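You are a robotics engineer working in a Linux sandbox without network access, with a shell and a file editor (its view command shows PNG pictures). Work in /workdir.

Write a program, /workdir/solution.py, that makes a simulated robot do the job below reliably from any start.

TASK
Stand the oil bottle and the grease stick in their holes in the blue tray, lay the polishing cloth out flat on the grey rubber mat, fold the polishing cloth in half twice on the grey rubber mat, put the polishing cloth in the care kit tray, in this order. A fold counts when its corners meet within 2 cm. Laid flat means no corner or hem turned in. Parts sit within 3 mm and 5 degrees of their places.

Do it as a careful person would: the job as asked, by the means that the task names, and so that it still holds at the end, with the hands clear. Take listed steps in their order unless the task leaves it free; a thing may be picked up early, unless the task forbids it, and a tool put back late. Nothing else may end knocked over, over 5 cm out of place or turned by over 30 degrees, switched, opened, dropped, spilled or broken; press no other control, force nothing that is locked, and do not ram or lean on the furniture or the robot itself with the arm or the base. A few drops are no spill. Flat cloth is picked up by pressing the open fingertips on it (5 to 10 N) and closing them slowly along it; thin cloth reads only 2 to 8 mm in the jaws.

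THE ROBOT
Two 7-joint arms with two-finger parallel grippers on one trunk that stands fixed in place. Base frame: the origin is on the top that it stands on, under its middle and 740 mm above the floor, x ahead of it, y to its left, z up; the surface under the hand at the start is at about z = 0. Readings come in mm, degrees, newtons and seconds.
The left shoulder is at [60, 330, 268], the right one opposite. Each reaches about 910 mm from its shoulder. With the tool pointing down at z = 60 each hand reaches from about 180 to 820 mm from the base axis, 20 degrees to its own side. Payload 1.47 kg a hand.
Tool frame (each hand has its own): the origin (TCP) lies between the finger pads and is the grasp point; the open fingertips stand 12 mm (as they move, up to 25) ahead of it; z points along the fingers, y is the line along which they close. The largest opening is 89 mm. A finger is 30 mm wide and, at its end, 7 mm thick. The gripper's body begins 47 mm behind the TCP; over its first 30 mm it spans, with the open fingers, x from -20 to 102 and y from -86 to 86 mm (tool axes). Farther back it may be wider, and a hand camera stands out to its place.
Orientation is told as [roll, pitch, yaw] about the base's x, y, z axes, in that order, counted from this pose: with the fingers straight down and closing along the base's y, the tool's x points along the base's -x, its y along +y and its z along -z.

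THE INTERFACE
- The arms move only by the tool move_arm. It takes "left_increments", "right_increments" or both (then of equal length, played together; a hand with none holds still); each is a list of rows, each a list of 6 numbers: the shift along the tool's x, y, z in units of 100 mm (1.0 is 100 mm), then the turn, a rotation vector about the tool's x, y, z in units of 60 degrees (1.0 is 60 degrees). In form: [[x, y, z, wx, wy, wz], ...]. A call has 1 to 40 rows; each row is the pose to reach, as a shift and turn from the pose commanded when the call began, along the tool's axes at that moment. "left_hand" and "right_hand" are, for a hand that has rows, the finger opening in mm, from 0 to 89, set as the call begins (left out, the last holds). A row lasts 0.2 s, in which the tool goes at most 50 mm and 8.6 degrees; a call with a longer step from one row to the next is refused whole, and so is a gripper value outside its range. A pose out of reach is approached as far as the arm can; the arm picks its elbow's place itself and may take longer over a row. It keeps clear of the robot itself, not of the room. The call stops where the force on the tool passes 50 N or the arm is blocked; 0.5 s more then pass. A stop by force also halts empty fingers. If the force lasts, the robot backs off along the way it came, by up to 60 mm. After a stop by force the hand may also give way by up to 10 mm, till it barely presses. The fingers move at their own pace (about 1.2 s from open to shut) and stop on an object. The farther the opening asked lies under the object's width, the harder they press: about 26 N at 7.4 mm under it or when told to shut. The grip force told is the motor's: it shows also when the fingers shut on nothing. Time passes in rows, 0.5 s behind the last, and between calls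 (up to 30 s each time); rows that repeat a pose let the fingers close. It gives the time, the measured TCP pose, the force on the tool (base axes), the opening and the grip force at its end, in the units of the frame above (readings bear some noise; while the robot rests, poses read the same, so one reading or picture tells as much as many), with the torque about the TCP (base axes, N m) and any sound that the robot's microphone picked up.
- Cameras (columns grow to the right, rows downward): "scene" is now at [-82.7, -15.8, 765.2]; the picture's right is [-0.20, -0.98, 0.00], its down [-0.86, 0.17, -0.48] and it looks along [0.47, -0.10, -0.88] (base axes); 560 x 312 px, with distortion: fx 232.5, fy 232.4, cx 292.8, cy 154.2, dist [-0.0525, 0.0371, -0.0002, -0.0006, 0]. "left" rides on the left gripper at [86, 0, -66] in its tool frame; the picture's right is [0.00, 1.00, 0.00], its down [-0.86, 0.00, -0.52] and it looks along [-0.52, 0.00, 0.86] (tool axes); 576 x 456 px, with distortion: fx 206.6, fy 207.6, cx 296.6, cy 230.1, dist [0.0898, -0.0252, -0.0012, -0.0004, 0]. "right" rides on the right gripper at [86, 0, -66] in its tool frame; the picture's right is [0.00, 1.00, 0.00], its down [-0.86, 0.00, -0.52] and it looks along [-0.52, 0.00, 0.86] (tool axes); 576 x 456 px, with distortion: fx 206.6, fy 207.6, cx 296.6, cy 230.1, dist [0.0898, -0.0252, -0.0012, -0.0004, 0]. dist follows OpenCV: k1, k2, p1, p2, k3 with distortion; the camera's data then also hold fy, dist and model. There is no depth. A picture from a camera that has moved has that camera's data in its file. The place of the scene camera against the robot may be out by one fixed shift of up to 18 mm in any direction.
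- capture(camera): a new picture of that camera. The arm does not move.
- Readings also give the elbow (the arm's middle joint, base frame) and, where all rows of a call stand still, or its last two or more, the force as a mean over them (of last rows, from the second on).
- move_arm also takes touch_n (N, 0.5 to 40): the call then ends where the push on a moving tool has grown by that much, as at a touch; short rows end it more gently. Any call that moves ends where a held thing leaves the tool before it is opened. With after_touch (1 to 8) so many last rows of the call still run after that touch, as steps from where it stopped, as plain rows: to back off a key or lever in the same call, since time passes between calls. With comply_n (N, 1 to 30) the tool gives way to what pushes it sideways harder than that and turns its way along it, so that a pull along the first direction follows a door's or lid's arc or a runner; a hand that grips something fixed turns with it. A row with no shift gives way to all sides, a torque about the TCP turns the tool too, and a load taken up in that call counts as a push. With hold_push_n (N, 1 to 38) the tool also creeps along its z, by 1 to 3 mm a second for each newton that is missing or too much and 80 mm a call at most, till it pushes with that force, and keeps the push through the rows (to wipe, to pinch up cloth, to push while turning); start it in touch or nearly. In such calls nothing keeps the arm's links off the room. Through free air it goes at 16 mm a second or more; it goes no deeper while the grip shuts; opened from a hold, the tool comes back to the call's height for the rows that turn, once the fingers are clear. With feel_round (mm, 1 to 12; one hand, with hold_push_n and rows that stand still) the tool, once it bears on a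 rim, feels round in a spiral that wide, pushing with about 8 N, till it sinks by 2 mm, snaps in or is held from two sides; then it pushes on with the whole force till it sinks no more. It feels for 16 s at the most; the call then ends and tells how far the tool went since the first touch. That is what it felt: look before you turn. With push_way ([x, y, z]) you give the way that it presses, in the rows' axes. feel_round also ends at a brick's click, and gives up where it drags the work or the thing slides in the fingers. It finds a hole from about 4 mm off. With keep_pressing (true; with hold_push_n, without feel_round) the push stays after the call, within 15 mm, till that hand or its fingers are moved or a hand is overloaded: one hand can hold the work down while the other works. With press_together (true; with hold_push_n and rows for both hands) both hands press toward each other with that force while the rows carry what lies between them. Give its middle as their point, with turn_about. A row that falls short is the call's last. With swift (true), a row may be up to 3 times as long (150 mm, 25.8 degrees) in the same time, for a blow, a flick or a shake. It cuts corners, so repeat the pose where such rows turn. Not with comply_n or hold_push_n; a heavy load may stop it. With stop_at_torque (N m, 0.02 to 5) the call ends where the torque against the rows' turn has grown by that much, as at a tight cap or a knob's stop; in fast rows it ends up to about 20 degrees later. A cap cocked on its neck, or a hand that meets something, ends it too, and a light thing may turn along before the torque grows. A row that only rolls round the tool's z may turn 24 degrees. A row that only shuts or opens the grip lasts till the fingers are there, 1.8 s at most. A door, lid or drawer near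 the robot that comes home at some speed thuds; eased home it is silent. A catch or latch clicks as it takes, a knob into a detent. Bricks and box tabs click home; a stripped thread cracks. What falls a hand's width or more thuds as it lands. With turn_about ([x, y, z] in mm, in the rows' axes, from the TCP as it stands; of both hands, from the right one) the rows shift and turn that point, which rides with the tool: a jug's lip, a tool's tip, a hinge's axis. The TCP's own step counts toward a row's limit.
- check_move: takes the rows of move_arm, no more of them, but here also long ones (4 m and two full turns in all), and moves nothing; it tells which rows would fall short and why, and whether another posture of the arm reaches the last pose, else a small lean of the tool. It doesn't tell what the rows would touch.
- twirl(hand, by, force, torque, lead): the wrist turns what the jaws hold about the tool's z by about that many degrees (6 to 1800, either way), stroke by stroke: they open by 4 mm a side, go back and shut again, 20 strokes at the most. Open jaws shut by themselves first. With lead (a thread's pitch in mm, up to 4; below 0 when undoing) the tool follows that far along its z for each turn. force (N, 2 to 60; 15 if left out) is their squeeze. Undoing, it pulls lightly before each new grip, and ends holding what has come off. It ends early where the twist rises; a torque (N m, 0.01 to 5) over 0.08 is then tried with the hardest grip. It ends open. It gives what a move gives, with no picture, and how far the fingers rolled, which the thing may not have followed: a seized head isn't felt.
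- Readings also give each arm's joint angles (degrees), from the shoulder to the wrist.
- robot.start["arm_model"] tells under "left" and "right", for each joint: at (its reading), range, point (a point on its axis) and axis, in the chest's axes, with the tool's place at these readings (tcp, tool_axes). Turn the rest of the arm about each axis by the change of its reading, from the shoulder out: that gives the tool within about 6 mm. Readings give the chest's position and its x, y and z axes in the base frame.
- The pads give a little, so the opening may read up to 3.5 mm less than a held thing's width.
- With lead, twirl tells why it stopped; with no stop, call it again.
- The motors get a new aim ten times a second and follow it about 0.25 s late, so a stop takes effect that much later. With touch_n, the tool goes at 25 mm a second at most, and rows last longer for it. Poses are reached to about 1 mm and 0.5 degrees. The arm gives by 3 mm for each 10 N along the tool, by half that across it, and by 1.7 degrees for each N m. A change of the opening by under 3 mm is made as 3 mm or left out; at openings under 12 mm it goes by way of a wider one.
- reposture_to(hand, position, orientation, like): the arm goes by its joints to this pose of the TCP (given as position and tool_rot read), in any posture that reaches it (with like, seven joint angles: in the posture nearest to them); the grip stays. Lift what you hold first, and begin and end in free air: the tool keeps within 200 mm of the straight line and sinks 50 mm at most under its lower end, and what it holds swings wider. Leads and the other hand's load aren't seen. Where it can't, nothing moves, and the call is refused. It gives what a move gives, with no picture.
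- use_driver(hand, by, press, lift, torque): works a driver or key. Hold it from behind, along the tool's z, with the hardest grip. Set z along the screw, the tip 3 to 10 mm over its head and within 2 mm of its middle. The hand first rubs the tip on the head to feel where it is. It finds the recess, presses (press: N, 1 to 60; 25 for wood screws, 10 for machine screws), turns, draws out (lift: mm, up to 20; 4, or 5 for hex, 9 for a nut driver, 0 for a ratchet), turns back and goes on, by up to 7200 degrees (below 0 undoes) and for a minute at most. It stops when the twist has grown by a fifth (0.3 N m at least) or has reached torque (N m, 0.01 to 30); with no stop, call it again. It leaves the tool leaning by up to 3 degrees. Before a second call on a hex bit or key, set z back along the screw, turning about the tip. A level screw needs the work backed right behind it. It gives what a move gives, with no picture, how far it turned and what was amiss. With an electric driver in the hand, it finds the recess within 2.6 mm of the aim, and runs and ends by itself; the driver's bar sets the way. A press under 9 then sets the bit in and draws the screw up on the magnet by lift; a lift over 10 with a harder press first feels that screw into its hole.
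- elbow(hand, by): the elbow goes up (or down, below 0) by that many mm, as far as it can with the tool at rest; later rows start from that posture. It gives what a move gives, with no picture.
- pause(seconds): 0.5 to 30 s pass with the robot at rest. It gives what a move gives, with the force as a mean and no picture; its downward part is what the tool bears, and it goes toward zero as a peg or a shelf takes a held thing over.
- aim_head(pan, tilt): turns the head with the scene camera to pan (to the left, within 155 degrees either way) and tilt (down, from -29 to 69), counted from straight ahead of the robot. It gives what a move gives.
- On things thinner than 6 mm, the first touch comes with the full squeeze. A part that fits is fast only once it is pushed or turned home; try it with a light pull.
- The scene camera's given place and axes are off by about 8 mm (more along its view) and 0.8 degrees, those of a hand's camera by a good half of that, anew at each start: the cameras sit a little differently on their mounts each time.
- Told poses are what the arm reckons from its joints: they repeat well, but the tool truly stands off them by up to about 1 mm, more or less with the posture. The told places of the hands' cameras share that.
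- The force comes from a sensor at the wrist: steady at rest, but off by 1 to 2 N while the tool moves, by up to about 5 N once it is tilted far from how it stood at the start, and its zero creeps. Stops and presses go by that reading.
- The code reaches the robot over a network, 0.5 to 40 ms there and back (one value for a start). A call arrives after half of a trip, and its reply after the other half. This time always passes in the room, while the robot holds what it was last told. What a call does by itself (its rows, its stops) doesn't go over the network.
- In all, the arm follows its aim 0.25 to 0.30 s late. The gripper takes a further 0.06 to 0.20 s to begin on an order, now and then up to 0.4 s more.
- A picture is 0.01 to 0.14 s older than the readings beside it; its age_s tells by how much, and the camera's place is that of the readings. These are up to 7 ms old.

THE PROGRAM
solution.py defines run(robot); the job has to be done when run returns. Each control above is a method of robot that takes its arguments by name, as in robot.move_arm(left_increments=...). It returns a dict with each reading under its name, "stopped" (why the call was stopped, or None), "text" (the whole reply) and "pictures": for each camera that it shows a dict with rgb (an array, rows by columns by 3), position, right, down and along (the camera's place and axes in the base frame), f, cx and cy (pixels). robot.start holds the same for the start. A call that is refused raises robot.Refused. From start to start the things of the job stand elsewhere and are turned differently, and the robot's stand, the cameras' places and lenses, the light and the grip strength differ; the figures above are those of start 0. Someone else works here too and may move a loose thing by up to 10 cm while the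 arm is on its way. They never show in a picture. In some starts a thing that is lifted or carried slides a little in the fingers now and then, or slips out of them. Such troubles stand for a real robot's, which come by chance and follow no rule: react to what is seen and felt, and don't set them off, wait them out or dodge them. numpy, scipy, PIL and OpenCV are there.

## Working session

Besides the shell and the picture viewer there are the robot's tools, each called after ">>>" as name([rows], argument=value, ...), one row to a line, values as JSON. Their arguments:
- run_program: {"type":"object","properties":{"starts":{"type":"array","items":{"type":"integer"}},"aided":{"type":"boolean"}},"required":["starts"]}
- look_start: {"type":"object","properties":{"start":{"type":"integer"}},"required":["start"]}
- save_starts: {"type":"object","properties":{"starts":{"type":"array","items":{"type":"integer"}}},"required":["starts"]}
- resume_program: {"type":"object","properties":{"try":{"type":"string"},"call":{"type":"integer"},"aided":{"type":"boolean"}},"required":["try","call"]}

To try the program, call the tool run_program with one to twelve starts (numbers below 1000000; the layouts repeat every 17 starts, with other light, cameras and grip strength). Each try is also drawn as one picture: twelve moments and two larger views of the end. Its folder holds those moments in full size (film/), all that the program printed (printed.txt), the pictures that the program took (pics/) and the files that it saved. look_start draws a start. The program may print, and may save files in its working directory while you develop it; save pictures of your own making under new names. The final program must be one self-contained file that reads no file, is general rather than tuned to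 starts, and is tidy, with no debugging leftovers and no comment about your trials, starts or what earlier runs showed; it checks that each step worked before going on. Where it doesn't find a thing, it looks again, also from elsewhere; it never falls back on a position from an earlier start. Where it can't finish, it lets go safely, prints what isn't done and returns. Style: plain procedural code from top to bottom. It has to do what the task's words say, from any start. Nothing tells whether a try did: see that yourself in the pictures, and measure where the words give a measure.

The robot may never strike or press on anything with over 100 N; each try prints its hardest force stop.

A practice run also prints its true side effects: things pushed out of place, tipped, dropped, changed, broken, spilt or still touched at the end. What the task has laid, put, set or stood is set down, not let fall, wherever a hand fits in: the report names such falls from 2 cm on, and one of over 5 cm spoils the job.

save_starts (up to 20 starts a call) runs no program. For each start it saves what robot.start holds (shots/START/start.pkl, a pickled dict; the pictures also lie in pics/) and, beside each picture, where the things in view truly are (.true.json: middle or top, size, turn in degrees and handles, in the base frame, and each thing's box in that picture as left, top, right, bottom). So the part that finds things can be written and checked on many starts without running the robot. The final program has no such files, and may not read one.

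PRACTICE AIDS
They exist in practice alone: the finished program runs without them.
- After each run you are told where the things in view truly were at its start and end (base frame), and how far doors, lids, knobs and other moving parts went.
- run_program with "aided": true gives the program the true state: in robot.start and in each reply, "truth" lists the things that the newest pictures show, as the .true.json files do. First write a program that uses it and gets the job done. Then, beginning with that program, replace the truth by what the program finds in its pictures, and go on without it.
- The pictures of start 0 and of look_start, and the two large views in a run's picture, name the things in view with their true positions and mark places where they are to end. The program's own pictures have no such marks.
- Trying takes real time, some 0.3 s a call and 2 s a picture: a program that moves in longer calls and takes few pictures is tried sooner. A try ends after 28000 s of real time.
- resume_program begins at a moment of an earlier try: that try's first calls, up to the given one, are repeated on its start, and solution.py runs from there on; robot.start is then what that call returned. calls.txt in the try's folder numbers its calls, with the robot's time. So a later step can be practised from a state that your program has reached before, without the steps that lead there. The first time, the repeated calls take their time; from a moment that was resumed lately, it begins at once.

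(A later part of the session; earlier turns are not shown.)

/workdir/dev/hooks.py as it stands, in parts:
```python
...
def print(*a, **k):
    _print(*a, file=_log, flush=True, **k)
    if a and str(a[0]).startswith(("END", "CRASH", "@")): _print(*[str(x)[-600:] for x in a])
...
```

```bash
cd /workdir; cat dev/hooks.py dev/trace.py dev/x1.py dev/load.py dev/build.sh dev/mont.py; ls runs | tail -20; ls runs/037_start1; cat runs/037_start1/log.txt | cut -c1-220 | head -80
```

```text
# ================= dev hooks (not part of the final program) =================
import pickle, time, inspect, sys, traceback
np.set_printoptions(precision=1, suppress=True, linewidth=220, legacy="1.25")
_print, _log = print, open("log.txt", "w")
def print(*a, **k):
    _print(*a, file=_log, flush=True, **k)
    if a and str(a[0]).startswith(("END", "CRASH", "@")): _print(*[str(x)[-600:] for x in a])
D = {"n": 0, "T": time.time(), "truth": {}}
_SKIP = {"play", "move", "stay", "_w", "_move_arm", "_capture", "capture", "travel_together", "<module>", "run", "<lambda>", "<genexpr>", "<listcomp>"}
def _who(k=3):
    f, out = sys._getframe(1), []
    while f and len(out) < k:
        if f.f_code.co_name not in _SKIP and f.f_globals is globals(): out.append(f.f_code.co_name)
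        f = f.f_back
    return out
def _note(r):
    for t in r.get("truth") or []: D["truth"][t["name"] + ("" if "centre" in t or t["name"] != "care kit tray" else " bay")] = t
def _cloth():
    t = D["truth"].get("polishing cloth")
    return "" if not t else "C %s top %d open %.2f" % (str(np.array(t["own_corners"]).astype(int).tolist()).replace(" ", ""), t["top_z"], t["lies_open"])
def _parts():
    return " ".join("%s %s t%s" % (n[0], np.array(D["truth"][n]["centre"]).astype(int), D["truth"][n].get("tilt")) for n in ("rail oil bottle", "grease stick") if n in D["truth"])
def _fmt(v):
    if isinstance(v, dict): return "{" + ", ".join("%s: %s" % (k, _fmt(x)) for k, x in v.items()) + "}" if "rgb" not in v and "outline" not in v else "<>"
    if isinstance(v, (list, tuple)): return "(" + ", ".join(_fmt(x) for x in v[:10]) + ")"
    if isinstance(v, np.ndarray): return str(v) if v.size <= 8 else "<%s>" % (v.shape,)
    if isinstance(v, (float, np.floating)): return "%.2f" % v
    return str(v)
class _Robot:
    def __init__(s, r): s.r = r; s.start = r.start; s.Refused = r.Refused; _note(r.start)
    def __getattr__(s, k): return getattr(s.r, k)
    def move_arm(s, **kw):
        r = s.r.move_arm(**kw); _note(r)
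        line = "  %.1f %s" % (r["t"], "<".join(_who(2)))
        for h in HANDS:
            if h + "_increments" in kw:
                line += " | %s %s %s F%s g%.1f/%.0f" % (h[0], np.array(r[h + "_position"]), np.array(r[h + "_tool_rot"]).round().astype(int), np.array(r[h + "_contact_force"]).round().astype(int), r[h + "_finger_gap"], r[h + "_grasp_force"])
        who = _who(9)
        print(line, (r["stopped"] or "")[:90], _parts() if any("part" in w for w in who) else _cloth() if "travel" not in who else "")
        if "short" in r["text"] or "could not" in r["text"]: print("     TEXT", [l for l in r["text"].split("\n") if "short" in l or "could not" in l], r["left_joint angles"], r["right_joint angles"])
        return r
    def capture(s, camera):
        r = s.r.capture(camera=camera); _note(r); D["n"] += 1
        name = "v%03d_%s_%s" % (D["n"], camera[0], "-".join(w for w in _who(4) if w not in ("look_down", "search_pictures"))[:30])
        keep = {k: v for k, v in G.items() if k not in ("robot", "reading")}
        pickle.dump(dict(pic=r["pictures"][camera], cam=camera, truth=r.get("truth"), all=dict(D["truth"]), G=keep, reading={k: v for k, v in G["reading"].items() if k not in ("pictures", "arm_model")}), open(name + ".pkl", "wb"))
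        print("  PIC", name)
        return r
def _trace(*names):
    for name in names:
        if name not in globals(): continue
        def make(f, name):
            def _w(*a, **k):
                T = time.process_time()
                try: out = f(*a, **k)
                except RuntimeError as e:
                    print("!!", name, "raised", e); raise
                print(">>", name, _fmt(a), "->", _fmt(out), "(cpu %.1f, real %.0f)" % (time.process_time() - T, time.time() - D["T"]))
                return out
            return _w
        globals()[name] = make(globals()[name], name)
_run = run
def run(robot):
    try: _run(_Robot(robot))
    except Exception: print("CRASH", traceback.format_exc())
    print("END", _cloth(), _parts(), "real %.0f" % (time.time() - D["T"]))
_trace(*open_trace)

open_trace = "rough_mat fit_mat find_mat fit_tray find_tray fit_hole find_holes fit_part find_part take_part set_down insert_part stow_part stand_up corner_near pinch flat_report fold_report plan_lay plan_pinch stretch fold flatten unfold stow_cloth".split()
def run(robot):
    G.update(robot=robot, reading=robot.start, holding={}, stowed={}, tray=None, mount={c: np.zeros(6) for c in HANDS + ("scene",)}, gain={c: np.ones(3) for c in HANDS + ("scene",)})
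    G["last seen"] = {}
    G["shoulder"] = {h: np.add(robot.start["chest position"], robot.start["arm_model"][h]["point"][1]) for h in HANDS}
    find_mat(); print("MAT", G["mat"], D["truth"]["grey rubber mat"], G["mount"], G["gain"])
    find_tray(); find_holes(); print("TRAY", G["tray"], D["truth"].get("care kit tray"))
    for n in PARTS:
        for tn in (130, 40):
            print(n, fit_hole(look_down("left", hole_of(n), 110, tn), hole_of(n), PARTS[n]["hole"], 6))
    for n in ("rail oil bottle", "grease stick"):
        p = np.array(D["truth"][n]["centre"][:2])
        for h, tn in ((280, 130), (150, 130), (150, 220)):
            try: look_down("right", p + 60 * way(azimuth("right", p) - tn), h, tn)
            except RuntimeError as e: print(e)
import pickle, json, glob, time, sys, os
for _f in sorted(glob.glob('/workdir/src/p[0-9]*.py')): exec(open(_f).read())
np.set_printoptions(precision=2, suppress=True, linewidth=200)
def fresh():
    G.update(mount={c: np.zeros(6) for c in ("left","right","scene")}, gain={c: np.ones(3) for c in ("left","right","scene")},
      shoulder={"left": np.array([60,330,268.]), "right": np.array([60,-330,268.])}, stowed={}, holding={})
fresh()
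def shot(i):
    s=pickle.load(open('/workdir/shots/%d/start.pkl'%i,'rb'))
    t={}
    for c in ('left','right','scene'):
        for x in json.load(open('/workdir/shots/%d/pics/000_%s.true.json'%(i,c)))['things'][::-1]: t[x['name']]=x
    return s,t
#!/bin/bash
# build.sh [extra.py]  -> dev solution with hooks
cd /workdir
cat src/p[0-9]*.py dev/trace.py ${1:+dev/$1} dev/hooks.py > solution.py
python3 -m py_compile solution.py && wc -l solution.py
import sys, glob, pickle, cv2, numpy as np, os
# usage: mont.py out cols scale files...
out, cols, sc = sys.argv[1], int(sys.argv[2]), float(sys.argv[3])
ims=[]
for f in sys.argv[4:]:
    if f.endswith('.pkl'):
        im=pickle.load(open(f,'rb'))['pic']['rgb'][:,:,::-1].copy()
    else: im=cv2.imread(f)
    im=cv2.resize(im,None,fx=sc,fy=sc,interpolation=cv2.INTER_AREA if sc<1 else cv2.INTER_CUBIC)
    lab=os.path.basename(f)[:-4]
    if len(set(os.path.dirname(x) for x in sys.argv[4:]))>1: lab=f.split('/')[1].split('_')[-1]+' '+lab
    cv2.putText(im,lab,(3,12),0,0.45,(0,0,0),3);cv2.putText(im,lab,(3,12),0,0.45,(255,255,255),1)
    ims.append(im)
H=max(i.shape[0] for i in ims);W=max(i.shape[1] for i in ims)
rows=[]
for k in range(0,len(ims),cols):
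    r=ims[k:k+cols]; h=max(i.shape[0] for i in r)
    row=np.zeros((h,W*cols,3),np.uint8)
    for j,i in enumerate(r): row[:i.shape[0],j*W:j*W+i.shape[1]]=i
    rows.append(row)
cv2.imwrite('/workdir/tmp/'+out+'.png',np.vstack(rows))
025_start0
026_start0
027_start0
028_start0
029_start0
030_start0
031_start0
032_start0
033_start0
034_start0
036_start0
036_start1
036_start12
036_start15
036_start27
036_start3
037_start1
037_start12
037_start27
037_start3
calls.txt
film
film.png
log.txt
pics
printed.txt
solution.py
v001_s_find_mat.pkl
v002_r_find_mat.pkl
v003_r_find_mat.pkl
v004_r_find_mat.pkl
v005_l_find_mat.pkl
v006_l_find_mat.pkl
v007_l_find_mat.pkl
v008_s_find_tray.pkl
v009_l_find_tray.pkl
v010_l_find_holes.pkl
v011_l_.pkl
v012_l_.pkl
v013_l_.pkl
v014_l_.pkl
v015_r_.pkl
v016_r_.pkl
v017_r_.pkl
v018_r_.pkl
v019_r_.pkl
v020_r_.pkl
  3.0 move_arm<travel | l [403.8 490.3 299.6] [ 0  0 85] F[0 0 0] g88.8/0 | r [ 404.3 -491.   300.1] [  0   0 -85] F[0 0 0] g88.8/0  
  PIC v001_s_find_mat
>> rough_mat (<>, (400, 100), 650) -> (0.85, [455.  25.], 46.00) (cpu 1.1, real 7)
  7.9 move_arm<travel | r [453.1  48.9 332.6] [  0   0 -88] F[0 0 0] g88.8/0  
  PIC v002_r_find_mat
>> rough_mat (<>, [455.  25.], 330) -> (0.93, [420.   0.], 44.00) (cpu 0.6, real 15)
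  11.1 move_arm<travel | r [ 408.2 -200.8  235.5] [  0   0 -19] F[0 0 0] g88.8/0  
  PIC v003_r_find_mat
  15.5 move_arm<travel | r [193.2 -22.1 155.9] [   0    0 -157] F[0 0 0] g88.8/0  
  PIC v004_r_find_mat
  19.1 move_arm<travel | r [ 407.2 -489.7  300.3] [  0   0 112] F[0 0 0] g88.8/0  
  22.6 move_arm<travel | l [420.4 -22.7 334.8] [ 0  0 88] F[0 0 0] g88.8/0  
  PIC v005_l_find_mat
>> rough_mat (<>, [420.   0.], 330) -> (0.79, [425.   5.], 44.00) (cpu 0.6, real 37)
  25.9 move_arm<travel | l [449.3 205.5 234.3] [ 0  0 22] F[0 0 0] g88.8/0  
  PIC v006_l_find_mat
  30.1 move_arm<travel | l [198.6   6.2 155.3] [  0   0 156] F[0 0 0] g88.8/0  
  PIC v007_l_find_mat
>> fit_mat (((right, <>), (right, <>), (right, <>), (left, <>), (left, <>), (left, <>)), [425.   5.], 44.00, (left, right)) -> None (cpu 0.9, real 51)
>> find_mat () -> None (cpu 3.4, real 51)
MAT (array([421.2,   4.6]), 44.92639441984406) {'name': 'grey rubber mat', 'top': [421.0, 4.0, 3.0], 'size': [410.0, 370.0], 'yaw': 45.0} {'left': array([-1.5, -1.5,  9.7,  0.1,  0.4, -0.1]), 'right': array([ 1.7, -7.4, 
  34.7 move_arm<travel | l [403.7 490.8 300.4] [   0    0 -127] F[0 0 0] g88.8/0  
  PIC v008_s_find_tray
  38.0 move_arm<travel | l [793.5 249.  283.3] [  16    9 -126] F[0 0 1] g88.8/0  
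  PIC v009_l_find_tray
>> fit_tray (<>, [795.9 241.9]) -> ([677.9 246.4], -45.00) (cpu 0.5, real 65)
>> find_tray () -> None (cpu 0.5, real 65)
  40.5 move_arm<travel | l [578.9 306.4 165.3] [   0    0 -127] F[0 0 1] g88.8/0  
  PIC v010_l_find_holes
>> fit_hole (<>, [646.1 377.2], 17.20, 12) -> (0.33, [635.6 370. ]) (cpu 0.0, real 70)
>> fit_hole (<>, [547.1 278.2], 12.00, 12) -> (0.52, [540.1 273.5]) (cpu 0.0, real 70)
>> fit_hole (<>, [547.1 278.2], 17.20, 12) -> (0.72, [545.1 276.7]) (cpu 0.0, real 70)
>> fit_hole (<>, [646.1 377.2], 12.00, 12) -> (0.73, [641.6 373.7]) (cpu 0.0, real 70)
>> find_holes () -> None (cpu 0.1, real 70)
TRAY (array([677.9, 246.4]), -45.0) {'name': 'care kit tray', 'centre': [675.0, 244.0, 15.0], 'size': [234.0, 294.0, 30.0], 'yaw': 45.0, 'tilt': 0, 'foot_top_z': [0.0, 30.0]}
  44.1 move_arm<travel | l [527.  307.9 135. ] [  0   0 124] F[0 0 1] g88.8/0  
  PIC v011_l_
>> fit_hole (<>, [547.1 278.2], 17.20, 6) -> (0.74, [547.6 278.7]) (cpu 0.0, real 76)
oil bottle (0.73641235, array([547.6, 278.7]))
  45.0 move_arm<travel | l [526.8 307.8 151. ] [  0   0 124] F[0 0 0] g88.8/0  
  48.1 move_arm<travel | l [578.  298.8 135.2] [ 0  0 34] F[0 0 0] g88.8/0  
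  PIC v012_l_
>> fit_hole (<>, [547.1 278.2], 17.20, 6) -> (0.73, [549.1 276. ]) (cpu 0.0, real 82)
oil bottle (0.73262835, array([549.1, 276. ]))
  48.9 move_arm<travel | l [577.6 298.9 149.3] [ 0  0 34] F[0 0 0] g88.8/0  
  52.3 move_arm<travel | l [619.8 404.1 135. ] [  0   0 135] F[0 0 0] g88.8/0  
  PIC v013_l_
>> fit_hole (<>, [646.1 377.2], 12.00, 6) -> (0.75, [643.6 375.5]) (cpu 0.0, real 88)
grease stick (0.75178796, array([643.6, 375.5]))
  53.1 move_arm<travel | l [619.8 403.9 150.3] [  0   0 134] F[0 0 0] g88.8/0  
  56.3 move_arm<travel | l [673.  403.9 135.1] [ 0  0 45] F[0 0 0] g88.8/0  
  PIC v014_l_
>> fit_hole (<>, [646.1 377.2], 12.00, 6) -> (0.76, [644.8 373.2]) (cpu 0.0, real 94)
grease stick (0.7622614, array([644.8, 373.2]))
  57.1 move_arm<travel | l [672.5 403.2 149.6] [ 0  0 45] F[0 0 0] g88.8/0  
  59.6 move_arm<travel | l [404.3 491.  299.8] [ 0  0 85] F[0 0 0] g88.8/0  
  63.2 move_arm<travel | r [ 316.6 -348.4  304.5] [   0    0 -137] F[0 0 0] g88.8/0  
  PIC v015_r_
  64.8 move_arm<travel | r [ 289.5 -375.4  175.5] [  -3   -2 -137] F[0 0 0] g88.8/0  
  PIC v016_r_
  67.4 move_arm<travel | r [ 272.3 -263.6  174.3] [  4  -4 153] F[0 0 0] g88.8/0  
  PIC v017_r_
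  69.6 move_arm<travel | r [ 213.8 -390.6  304.3] [ -13  -12 -154] F[0 0 0] g88.8/0  
  PIC v018_r_
  71.2 move_arm<travel | r [ 179.6 -409.   172.4] [ -21  -12 -153] F[0 0 0] g88.8/0  
  PIC v019_r_
  73.6 move_arm<travel | r [ 186.6 -293.1  172.7] [ 20 -17 146] F[0 0 0] g88.8/0  
  PIC v020_r_
END C [[26,-224,1],[30,-101,3],[213,-136,1],[172,-257,1]] top 66 open 0.29 r [ 341 -310   47] t0 g [ 238 -353   32] t0 real 123
```

```bash
cd /workdir; cat dev/vis0.py; cat dev/e8.py dev/e21.py dev/e22.py
```

```text
def project(pic, P):
    d = np.asarray(P, float) - pic["position"]
    z = np.maximum(d @ pic["along"], 1e-3)
    x, y = d @ pic["right"] / z, d @ pic["down"] / z
    k1, k2, p1, p2, k3 = pic["dist"]
    r2 = x * x + y * y
    far = r2 > 3.4
    r2 = np.minimum(r2, 3.4)
    g = 1 + r2 * (k1 + r2 * (k2 + r2 * k3))
    u = pic["f"] * (x * g + 2 * p1 * x * y + p2 * (r2 + 2 * x * x)) + pic["cx"]
    v = pic["fy"] * (y * g + p1 * (r2 + 2 * y * y) + 2 * p2 * x * y) + pic["cy"]
    return np.stack([np.where(far, -1e4, u), np.where(far, -1e4, v)], -1)

def topview(pic, mid, half, z=4.0, res=1.0, img=None):
    n = int(2 * half / res)
    a = (np.arange(n) - (n - 1) / 2) * res
    X, Y = np.meshgrid(mid[0] + a, mid[1] + a, indexing="ij")
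    uv = project(pic, np.stack([X, Y, np.full_like(X, z)], -1)).astype(np.float32)
    src = pic["rgb"] if img is None else img
    top = cv2.remap(src, uv[..., 0], uv[..., 1], cv2.INTER_LINEAR)
    return top, np.array([mid[0] + a[0], mid[1] + a[0]])

def yellow(rgb):
    c = rgb.astype(np.float32)
    r, g, b = c[..., 0], c[..., 1], c[..., 2]
    return np.where(g > 0.6 * r, (r - b) / (r + g + b + 30), 0).astype(np.float32)

def outline(pic, mid, half=330, z=4.0):
    y, org = topview(pic, mid, half, z, img=yellow(pic["rgb"]))
    m = (cv2.GaussianBlur(y, (0, 0), 0.8) > 0.16).astype(np.uint8)
    cs, _ = cv2.findContours(m, cv2.RETR_EXTERNAL, cv2.CHAIN_APPROX_NONE)
    c = max(cs, key=cv2.contourArea)[:, 0, ::-1] + org
    s = np.r_[0, np.cumsum(np.linalg.norm(np.diff(np.vstack([c, c[:1]]), axis=0), axis=1))]
    t = np.arange(0, s[-1], 1.0)
    return np.stack([np.interp(t, s, np.r_[c[:, i], c[0, i]]) for i in (0, 1)], 1)

def tip_near(c, p, reach=25, leg=40):
    n = len(c)
    a, b = np.roll(c, 20, 0) - c, np.roll(c, -20, 0) - c
    cosv = (a * b).sum(1) / np.linalg.norm(a, axis=1) / np.linalg.norm(b, axis=1)
    cosv[np.linalg.norm(c - p[:2], axis=1) > reach] = -2
    i = int(np.argmax(cosv))
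    ds = []
    for sg in (1, -1):
        q = c[(i + sg * np.arange(6, leg)) % n]
        d = np.linalg.svd(q - q.mean(0))[2][0]
        ds.append((q.mean(0), d * np.sign(d @ (q[-1] - q[0]))))
    (m1, d1), (m2, d2) = ds
    t = np.linalg.solve(np.c_[d1, -d2], m2 - m1)
    return m1 + t[0] * d1, d1, d2

def ang(d): return np.degrees(np.arctan2(d[1], d[0]))
def unit(d): return np.array(d, float) / np.linalg.norm(d)
def dirv(a): return np.array([np.cos(np.radians(a)), np.sin(np.radians(a))])
def yaw_now(h): return rpy_of(S["cmd"][h][1])[2]
def pos(h): return S["cmd"][h][0].copy()

def look_at(h, p, height=380, yaw=None, name=None):
    if yaw is None: yaw = azim(h, p) + (30 if h == "left" else -30)
    R = tool(yaw, 22)
    cam = np.array([p[0], p[1], height]) - 0.05 * height * np.r_[dirv(yaw), 0]
    go(h, (cam - R @ np.array([86, 0, -66.0]), R))
    return snap(h, name)

def pinch2(pl, yl, pr, yr, gap=40, push=7, z0=3):
    go2([(np.r_[pl, 90], tool(yl))], [(np.r_[pr, 90], tool(yr))], grip={"left": gap, "right": gap})
    go2([np.r_[pl, z0 + 34]], [np.r_[pr, z0 + 34]])
    go2([np.r_[pl, z0 + 15]], [np.r_[pr, z0 + 15]], step=5, touch_n=3); sh("left", "touch"); sh("right", "touch")
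    play({h: [S["cmd"][h]] * 2 for h in ("left", "right")}, hold_push_n=push)
    play({h: [S["cmd"][h]] * 2 for h in ("left", "right")}, grip={"left": 0, "right": 0}, hold_push_n=push); sh("left", "closed"); sh("right", "closed")

def look_at(h, p, height=380, yaw=None, name=None):
    if yaw is None: yaw = azim(h, p) + (30 if h == "left" else -30)
    R = tool(yaw, 8)
    cam = np.array([p[0], p[1], height]) - 0.15 * height * np.r_[dirv(yaw), 0]
    go(h, (cam - R @ np.array([86, 0, -66.0]), R))
    return snap(h, name)

def st(c, o, v, u):
    c = tc()
    return np.round(np.c_[(c[:, :2] - o) @ v, (c[:, :2] - o) @ u, c[:, 2]]).astype(int).tolist()

def pat2(pl, pr, z0=3):
    go2([np.r_[pos("left")[:2], z0 + 70]], [np.r_[pos("right")[:2], z0 + 70]])
    go2([np.r_[pl, z0 + 70]], [np.r_[pr, z0 + 70]], grip={"left": 0, "right": 0}, hold=3)
    go2([np.r_[pl, z0 + 50]], [np.r_[pr, z0 + 50]])
    go2([np.r_[pl, z0 + 20]], [np.r_[pr, z0 + 20]], step=5, touch_n=5); sh("left", "pat"); sh("right", "pat")
    go2([np.r_[pl, z0 + 80]], [np.r_[pr, z0 + 80]])

def dists(c):
    return [int(round(np.linalg.norm(c[i] - c[j]))) for i in range(4) for j in range(i)]

def tipz(gap): return np.interp(gap, [0, 25, 40, 55, 70, 89], [24.6, 25.3, 24.4, 22.1, 18.8, 12.3])

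def press1(h, p, R, gap, push, z0=3):
    go(h, (np.r_[p, 100], R), grip=gap, hold=2)
    go(h, np.r_[p, z0 + tipz(gap) + 20], np.r_[p, z0 + tipz(gap) + 7], step=30)
    play({h: [S["cmd"][h]] * 5}, hold_push_n=push); sh(h, "pressed")
    play({h: [S["cmd"][h]] * 2}, grip={h: 0}, hold_push_n=push); sh(h, "closed")

def pat(h, p, z0=3, R=None, first=True):
    if first: go(h, np.r_[pos(h)[:2], z0 + 75])
    go(h, (np.r_[p, z0 + 75], R), grip=0, hold=3 if first else 0)
    go(h, np.r_[p, z0 + 50], np.r_[p, z0 + 34], step=25)
    play({h: [S["cmd"][h]] * 4}, hold_push_n=6); sh(h, "pat")
    go(h, np.r_[p, z0 + 75])

def press2(pl, Rl, pr, Rr, gap, push, z0=3):
    tip = np.interp(gap, [0, 25, 40, 55, 70, 89], [24.6, 25.3, 24.4, 22.1, 18.8, 12.3])
    go2([(np.r_[pl, 100], Rl)], [(np.r_[pr, 100], Rr)], grip={"left": gap, "right": gap}, hold=2); sh("left", "over"); sh("right", "over")
    go2([np.r_[pl, z0 + tip + 20], np.r_[pl, z0 + tip + 7]], [np.r_[pr, z0 + tip + 20], np.r_[pr, z0 + tip + 7]], step=30)
    play({h: [S["cmd"][h]] * 5 for h in ("left", "right")}, hold_push_n=push); sh("left", "pressed"); sh("right", "pressed")
    play({h: [S["cmd"][h]] * 2 for h in ("left", "right")}, grip={"left": 0, "right": 0}, hold_push_n=push); sh("left", "closed"); sh("right", "closed")


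def tilted(yaw, d, a):
    return Rot.from_rotvec(np.radians(a) * np.array([d[1], -d[0], 0])).as_matrix() @ tool(yaw)

def plough(h, hem, d, yaw, depth, clear, push, steps=3, z0=3, tilt=0, cb=None):
    """hem: point on hem, d: inward unit; inner finger face `depth` inside"""
    gap = depth + clear
    R = tilted(yaw, d, tilt)
    p = hem + d * (depth - gap / 2)
    go(h, (np.r_[p, 100], R), grip=gap, hold=2)
    go(h, np.r_[p, z0 + tipz(gap) + 20], np.r_[p, z0 + tipz(gap) + 8], step=30)
    play({h: [S["cmd"][h]] * 5}, hold_push_n=push); sh(h, "pressed")
    for g in list(np.linspace(gap, 14, steps)[1:]) + [0]:
        q = hem + d * (depth - max(g, 4) / 2)
        p0 = pos(h)
        r = play({h: [(np.r_[(q + p0[:2]) / 2, p0[2]], R), (np.r_[q, p0[2]], R)]}, grip={h: g}, hold_push_n=push); sh(h, "g%d" % g)
        if cb: cb(g)
    return q

def tip_pose(p, R): return np.array(p, float) - 25 * R[:, 2], R

def spread(h, p, d, yaw, gap=50, z0=6, push=6, tilt=0):
    """press shut fingers at p, open them so that the outer one sweeps along d"""
    R = tilted(yaw, d, tilt)
    go(h, np.r_[pos(h)[:2], z0 + 85])
    go(h, (np.r_[p, z0 + 85], R), grip=0, hold=3)
    go(h, np.r_[p, z0 + 50], np.r_[p, z0 + 32], step=25)
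    play({h: [S["cmd"][h]] * 4}, hold_push_n=push); sh(h, "pressed")
    z = pos(h)[2]
    play({h: [(np.r_[p + d * gap / 2 * k, z], R) for k in (0.3, 0.7, 1, 1)]}, grip={h: gap}, hold_push_n=push); sh(h, "spread")
    go(h, np.r_[p + d * gap / 2, z0 + 85])

def plough2(h, hem, d, yaw, depth, clear, push, stack=2.6, gaps=(52, 38, 25, 14), stay=1.0, z0=3, cb=None):
    gap = depth + clear
    def pose(g, z):
        a = np.degrees(np.arctan(stack / (max(g, 10) + 7)))
        R = tilted(yaw, d, a)
        tip = hem + d * (depth - gap / 2 + stay * (gap - max(g, 4)) / 2)
        return np.r_[tip - 25 * R[:2, 2], z], R
    go(h, pose(gap, 100), grip=gap, hold=2)
    go(h, pose(gap, z0 + tipz(gap) + 20), pose(gap, z0 + tipz(gap) + 8), step=30)
    def rep(tag, r):
        F = np.array(r[h + "_contact_force"]); tq = np.array(r[h + "_torque"])
        Fz = F[2]; Fd = F[:2] @ d
        lever = (1000 * (tq[:2] @ [d[1], -d[0]]) - 25 * Fd) / Fz
        print("   %s z %.1f Fz %.1f Fd %.1f lever(inward+) %.0f gap %.1f grip %.1f t %.1f" % (tag, r[h + "_position"][2], Fz, Fd, lever, r[h + "_finger_gap"], r[h + "_grasp_force"], r["t"]))
    rep("pressed", play({h: [S["cmd"][h]] * 5}, hold_push_n=push))
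    g0 = gap
    for g in [x for x in gaps if x < gap - 5] + [0]:
        z = pos(h)[2]
        rep("g%d" % g, play({h: [pose((g + g0) / 2, z), pose(g, z)]}, grip={h: g}, hold_push_n=push))
        g0 = g
        if cb: cb(g)
    return pose(0, 0)[0][:2]

def ploughN(spec, depth, clear, push, stack=2.6, gaps=(52, 38, 25, 14), stay=1.0, z0=3, cb=None):
    """spec: {hand: (hem, d, yaw)}"""
    gap = depth + clear
    def pose(h, g, z):
        hem, d, yaw = spec[h]
        a = np.degrees(np.arctan(stack / (max(g, 12) + 7)))
        R = tilted(yaw, d, a)
        tip = hem + d * (depth - gap / 2 + stay * (gap - max(g, 4)) / 2)
        return np.r_[tip - 25 * R[:2, 2], z], R
    def mv(zs, **kw):
        if len(spec) == 2: go2(*[[pose(h, gap, z) for z in zs] for h in ("left", "right")], **kw)
        else:
            h = list(spec)[0]
            if "grip" in kw: kw["grip"] = gap
            go(h, *[pose(h, gap, z) for z in zs], **kw)
    mv([100], grip={h: gap for h in spec}, hold=2)
    mv([z0 + tipz(gap) + 20, z0 + tipz(gap) + 8], step=30)
    def rep(tag, r):
        for h in spec:
            d = spec[h][1]
            F = np.array(r[h + "_contact_force"]); tq = np.array(r[h + "_torque"])
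            Fz = F[2]; Fd = F[:2] @ d
            lever = (1000 * (tq[:2] @ [d[1], -d[0]]) - 25 * Fd) / (Fz + 1e-3)
            print("   %s %s z %.1f Fz %.1f Fd %.1f lever %.0f gap %.1f grip %.1f t %.1f" % (tag, h, r[h + "_position"][2], Fz, Fd, lever, r[h + "_finger_gap"], r[h + "_grasp_force"], r["t"]), end="")
        print()
    rep("pressed", play({h: [S["cmd"][h]] * 5 for h in spec}, hold_push_n=push))
    g0 = gap
    for g in [x for x in gaps if x < gap - 5] + [0]:
        rep("g%d" % g, play({h: [pose(h, (g + g0) / 2, pos(h)[2]), pose(h, g, pos(h)[2])] for h in spec}, grip={h: g for h in spec}, hold_push_n=push))
        g0 = g
        if cb: cb(g)
    return {h: spec[h][0] + spec[h][1] * (depth - gap / 2 + stay * (gap - 4) / 2) for h in spec}
def run(robot):
    begin(robot)
    T=time.time()
    c = cl("start")
    N, L = c[0][:2], c[3][:2]
    u = unit(L - N); v = np.array([u[1], -u[0]])
    def log(tag): print(tag, st(None, N, v, u), S['top'], S['open'])
    go("right", ([450, -200, 150], tool(-90)))
    go2([(np.r_[c[2][:2] - [12, 0], 100], tool(90))], [(np.r_[c[1][:2], 100], tool(-180))])
    pat2(c[2][:2] - [12, 0], c[1][:2]); log("patted")
    gap, ins = 44, 18
    pl, pr = L + unit(v - u) * ins, N + unit(v + u) * ins
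    yl = pick_yaw("left", pl, ang(v - u) + 90); yr = pick_yaw("right", pr, ang(v + u) + 90)
    if yl < 90: yl += 180
    go2([(np.r_[pl, 150], tool(yl))], [(np.r_[pr, 150], tool(yr))])
    pinch2(pl, yl, pr, yr, gap); log("pinched")
    def at(s, z, w=0): return np.r_[L + v * s - u * (16 - w), z + 28], np.r_[N + v * s + u * (16 - w), z + 28]
    def path(*w, **kw):
        w = [at(*x) for x in w]
        go2([x[0] for x in w], [x[1] for x in w], **kw)
    path((80, 160), (120, 325), (70, 325), step=40, hold=2); log("hang"); sh("left"); sh("right")
    path((70, 310), (120, 275), (270, 135), step=30, hold=1); log("half")
    snap("left", "half"); snap("right", "half")
    c = tc(); se = ((c[1][:2] + c[2][:2]) / 2 - N) @ v
    path((se + 120, 115), (se + 60, 65), (se + 14, 22), (se + 16, 12), step=30, hold=1); log("down"); sh("left"); sh("right")
    go2([pos("left")], [pos("right")], grip={"left": 50, "right": 50}, hold=3); log("open")
    a, b = pos("left"), pos("right")
    go2([a + [0, 0, 40]], [b + [0, 0, 40]]); log("up")
    snap("left", "open"); snap("right", "open")
    pat2(a[:2], b[:2], 6); log("patted")
    snap("left", "pat"); snap("right", "pat")
    go2([(pos("left") + [-100, 200, 200], tool(90))], [pos("right") + [0, -150, 200]]); log("up")
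    look_at("left", [480, 0], 330, name="laid"); log("laid")
    print("real", time.time()-T)
def run(robot):
    begin(robot)
    T = time.time()
    c = cl("start")
    u = unit(c[3][:2] + c[2][:2] - c[0][:2] - c[1][:2]); v = np.array([u[1], -u[0]])
    K = c[:2, :2].mean(0)
    def log(tag): print(tag, st(None, K, v, u), S['top'], S['open'])
    log("start")
    al = ALPHA; ca, sa = np.cos(np.radians(al)), np.sin(np.radians(al))
    yl, yr = -45 - al, 135 + al
    spec = {"left": (K + v * 0, u * ca + v * sa, yl), "right": (K + v * 163 - u * 3, u * ca - v * sa, yr)}
    go2([([380, 120, 200], tool(90))], [([480, -220, 200], tool(yr))])
    go("left", ([330, 20, 200], tool(yl)))
    q = ploughN(spec, DEPTH, 12, 10, 2.8); log("pinched"); snap("left", "pinched"); snap("right", "pinched")
    W = np.linalg.norm(q["left"] - q["right"]); m = (q["left"] + q["right"]) / 2; b0 = ang(q["left"] - q["right"]) - 90
    print('W', W, b0); W -= 2
    def at(m, z, b):
        return (np.r_[m + dirv(b + 90) * W / 2, z + 28], tool(b - b0 + yl)), (np.r_[m - dirv(b + 90) * W / 2, z + 28], tool(b - b0 + yr))
    def path(*w, **kw):
        w = [at(*x) for x in w]
        go2([x[0] for x in w], [x[1] for x in w], **kw)
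    path((m + u * 40, 110, b0), (m + u * 110, 315, b0 - 10), step=40); log("lift"); sh("left"); sh("right")
    X = np.array([1.0, 0]); E = np.array([400, 4.0])
    def log(tag): print(tag, st(None, E, np.array([0, 1.0]), X), S['top'], S['open'])
    path((E + X * 10, 315, 0), step=30, hold=3); log("hang"); snap("scene", "hang"); snap("left", "hang")
    path((E + X * 10, 295, 0), (E + X * 70, 255, 0), (E + X * 230, 115, 0), step=30, hold=1); log("half"); sh("left"); sh("right")
    snap("left", "half"); snap("right", "half")
    c = tc(); kb = c[2:, :2].mean(0)
    F = kb + X * (DEPTH - 10) * ca - np.array([0, W / 2 + (DEPTH - 10) * sa])
    path((F + X * 105, 100, 0), (F + X * 45, 58, 0), (F - X * 3, 22, 0), (F, 13, 0), step=30, hold=1); log("down"); sh("left"); sh("right")
    snap("left", "down")
    go2([pos("left")], [pos("right")], grip={"left": 50, "right": 50}, hold=3); log("open")
    a, b = pos("left"), pos("right")
    go2([a + [0, 0, 60]], [b + [0, 0, 60]]); log("up")
    snap("left", "open"); snap("right", "open")
    go2([pos("left")], [pos("right")], grip={"left": 0, "right": 0}, hold=3)
    go2([np.r_[a[:2] - X * 10, 60], np.r_[a[:2] - X * 10, 38]], [np.r_[b[:2] - X * 10, 60], np.r_[b[:2] - X * 10, 38]], step=20)
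    play({h: [S["cmd"][h]] * 5 for h in ("left", "right")}, hold_push_n=6); sh("left"); sh("right"); log("patted")
    go2([pos("left") + [0, 0, 60]], [pos("right") + [0, 0, 60]]); snap("left", "pat"); snap("right", "pat")
    go2([pos("left") + [0, 0, 150]], [pos("right") + [-30, -250, 200]]); log("up"); snap("left", "laid")
    print("real", time.time()-T)
DEPTH = 45
ALPHA = 25
def run(robot):
    begin(robot)
    T = time.time()
    c = cl("start")
    K = c[:, :2].mean(0)
    d = unit([1, -1]); n = np.array([-d[1], d[0]])
    def log(tag): print(tag, st(None, K, d, n), S['top'], S['open'])
    log("start")
    h = "left"
    go("right", [350, -380, 300])
    go(h, ([430, 60, 180], tool(45)))
    q = ploughN({h: (K, d, 45)}, DEPTH, 12, PUSH, STACK)[h]; log("pinched"); snap(h, "pinched")
    go(h, (np.r_[q + d * 10, 80], tool(45)), step=25, hold=1); log("low"); sh(h); snap(h, "low")
    go(h, np.r_[q + d * 50, 180], np.r_[q + d * 70, 290], step=40, hold=1); log("hang"); sh(h); snap("scene", "hang"); snap(h, "hang")
    B = np.array([767, 223.0]); Y = np.array([0, 1.0]); X = np.array([1.0, 0])
    def log(tag): print(tag, st(None, B, X, Y), S['top'], S['open'])
    def at(s, z, a):
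        R = tilted(180, X, a)
        return np.r_[B + Y * s, z] - 25 * R[:, 2], R
    go(h, at(0, 270, 22), at(100, 270, 22), step=35, hold=3); log("over"); sh(h); snap("scene", "over"); snap(h, "over")
    go(h, at(110, 215, 20), at(70, 175, 20), at(-10, 95, 18), at(-60, 45, 16), at(-80, 20, 15), step=20, hold=2); log("down"); sh(h); snap(h, "down")
    go(h, pos(h), grip=50, hold=3); log("open")
    a = pos(h)
    go(h, a + [0, 0, 70]); log("up")
    snap(h, "open")
    go(h, pos(h), grip=0, hold=3)
    go(h, a + [0, -12, 20], a + [0, -12, 0], step=20)
    play({h: [S["cmd"][h]] * 5}, hold_push_n=6); sh(h); log("patted")
    go(h, a + [0, 0, 70]); log("up")
    go(h, ([640, 200, 260], tool(45))); snap(h, "end"); snap("scene", "end")
    print("real", time.time()-T)
DEPTH, PUSH, STACK = 48, 12, 4.6
```

```bash
cd /workdir; cat > tmp/t1.py <<'E'
exec(open('/workdir/dev/load.py').read())
d=pickle.load(open('runs/037_start1/v011_l_.pkl','rb'))
for k,v in d['all'].items(): print(k,v)
print(d['G'])
E
python3 tmp/t1.py; cat start0/pics/000_scene.json | head -c 3000; python3 dev/mont.py a 3 1 runs/037_start1/v009* runs/037_start1/v01[0-4]*
```

```text
rail oil bottle {'name': 'rail oil bottle', 'centre': [341.0, -310.0, 47.0], 'size': [32.0, 32.0, 94.0], 'yaw': 86.0, 'tilt': 0, 'foot_top_z': [0.0, 94.0]}
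grease stick {'name': 'grease stick', 'centre': [238.0, -353.0, 32.0], 'size': [22.0, 22.0, 64.0], 'yaw': 35.0, 'tilt': 0, 'foot_top_z': [0.0, 64.0]}
polishing cloth {'name': 'polishing cloth', 'centre': [94.0, -140.0, 21.0], 'corners': [[216.0, -76.0, 15.0], [36.0, -72.0, 33.0], [12.0, -232.0, 1.0], [172.0, -257.0, 1.0]], 'top_z': 66.0, 'own_corners': [[26.0, -224.0, 1.0], [30.0, -101.0, 3.0], [213.0, -136.0, 1.0], [172.0, -257.0, 1.0]], 'lies_open': 0.29}
grey rubber mat {'name': 'grey rubber mat', 'top': [421.0, 4.0, 3.0], 'size': [410.0, 370.0], 'yaw': 45.0}
care kit tray bay {'name': 'care kit tray', 'top': [696.0, 223.0, 4.0], 'size': [224.0, 224.0], 'yaw': 45.0}
care kit tray {'name': 'care kit tray', 'centre': [675.0, 244.0, 15.0], 'size': [234.0, 294.0, 30.0], 'yaw': 45.0, 'tilt': 0, 'foot_top_z': [0.0, 30.0]}
ball bearing {'name': 'ball bearing', 'centre': [392.0, 705.0, 11.0], 'size': [42.0, 42.0, 13.0], 'yaw': 42.0, 'tilt': 0, 'foot_top_z': [4.0, 17.0]}
spare bearing bin {'name': 'spare bearing bin', 'centre': [375.0, 644.0, 35.0], 'size': [202.0, 142.0, 70.0], 'yaw': 47.0, 'tilt': 0, 'foot_top_z': [0.0, 70.0]}
parts box {'name': 'parts box', 'centre': [-211.0, 96.0, 23.0], 'size': [96.0, 64.0, 46.0], 'yaw': 45.0, 'tilt': 0, 'foot_top_z': [0.0, 46.0]}
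{'holding': {}, 'stowed': {}, 'tray': (array([677.9, 246.4]), -45.0), 'mount': {'left': array([-1.45, -1.47,  9.69,  0.13,  0.4 , -0.05]), 'right': array([ 1.74, -7.37,  1.06, -0.46, -0.13, -0.07]), 'scene': array([0., 0., 0., 0., 0., 0.])}, 'gain': {'left': array([1.07, 0.97, 0.9 ]), 'right': array([0.99, 1.  , 0.97]), 'scene': array([1., 1., 1.])}, 'last seen': {}, 'shoulder': {'left': array([ 59.9, 329.9, 268. ]), 'right': array([  59.9, -330.1,  268. ])}, 'mat': (array([421.21,   4.57]), np.float64(44.92639441984406)), 'hole end': {'oil bottle': -1, 'grease stick': 1}}
{"position": [-82.7, -15.8, 765.2], "right": [-0.1991, -0.98, 0.0], "down": [-0.8592, 0.1746, -0.481], "along": [0.4713, -0.0958, -0.8767], "f": 232.5, "cx": 292.8, "cy": 154.2, "fy": 232.4, "dist": [-0.0525, 0.0371, -0.0002, -0.0006, 0], "model": "radial", "age_s": 0.022}
```

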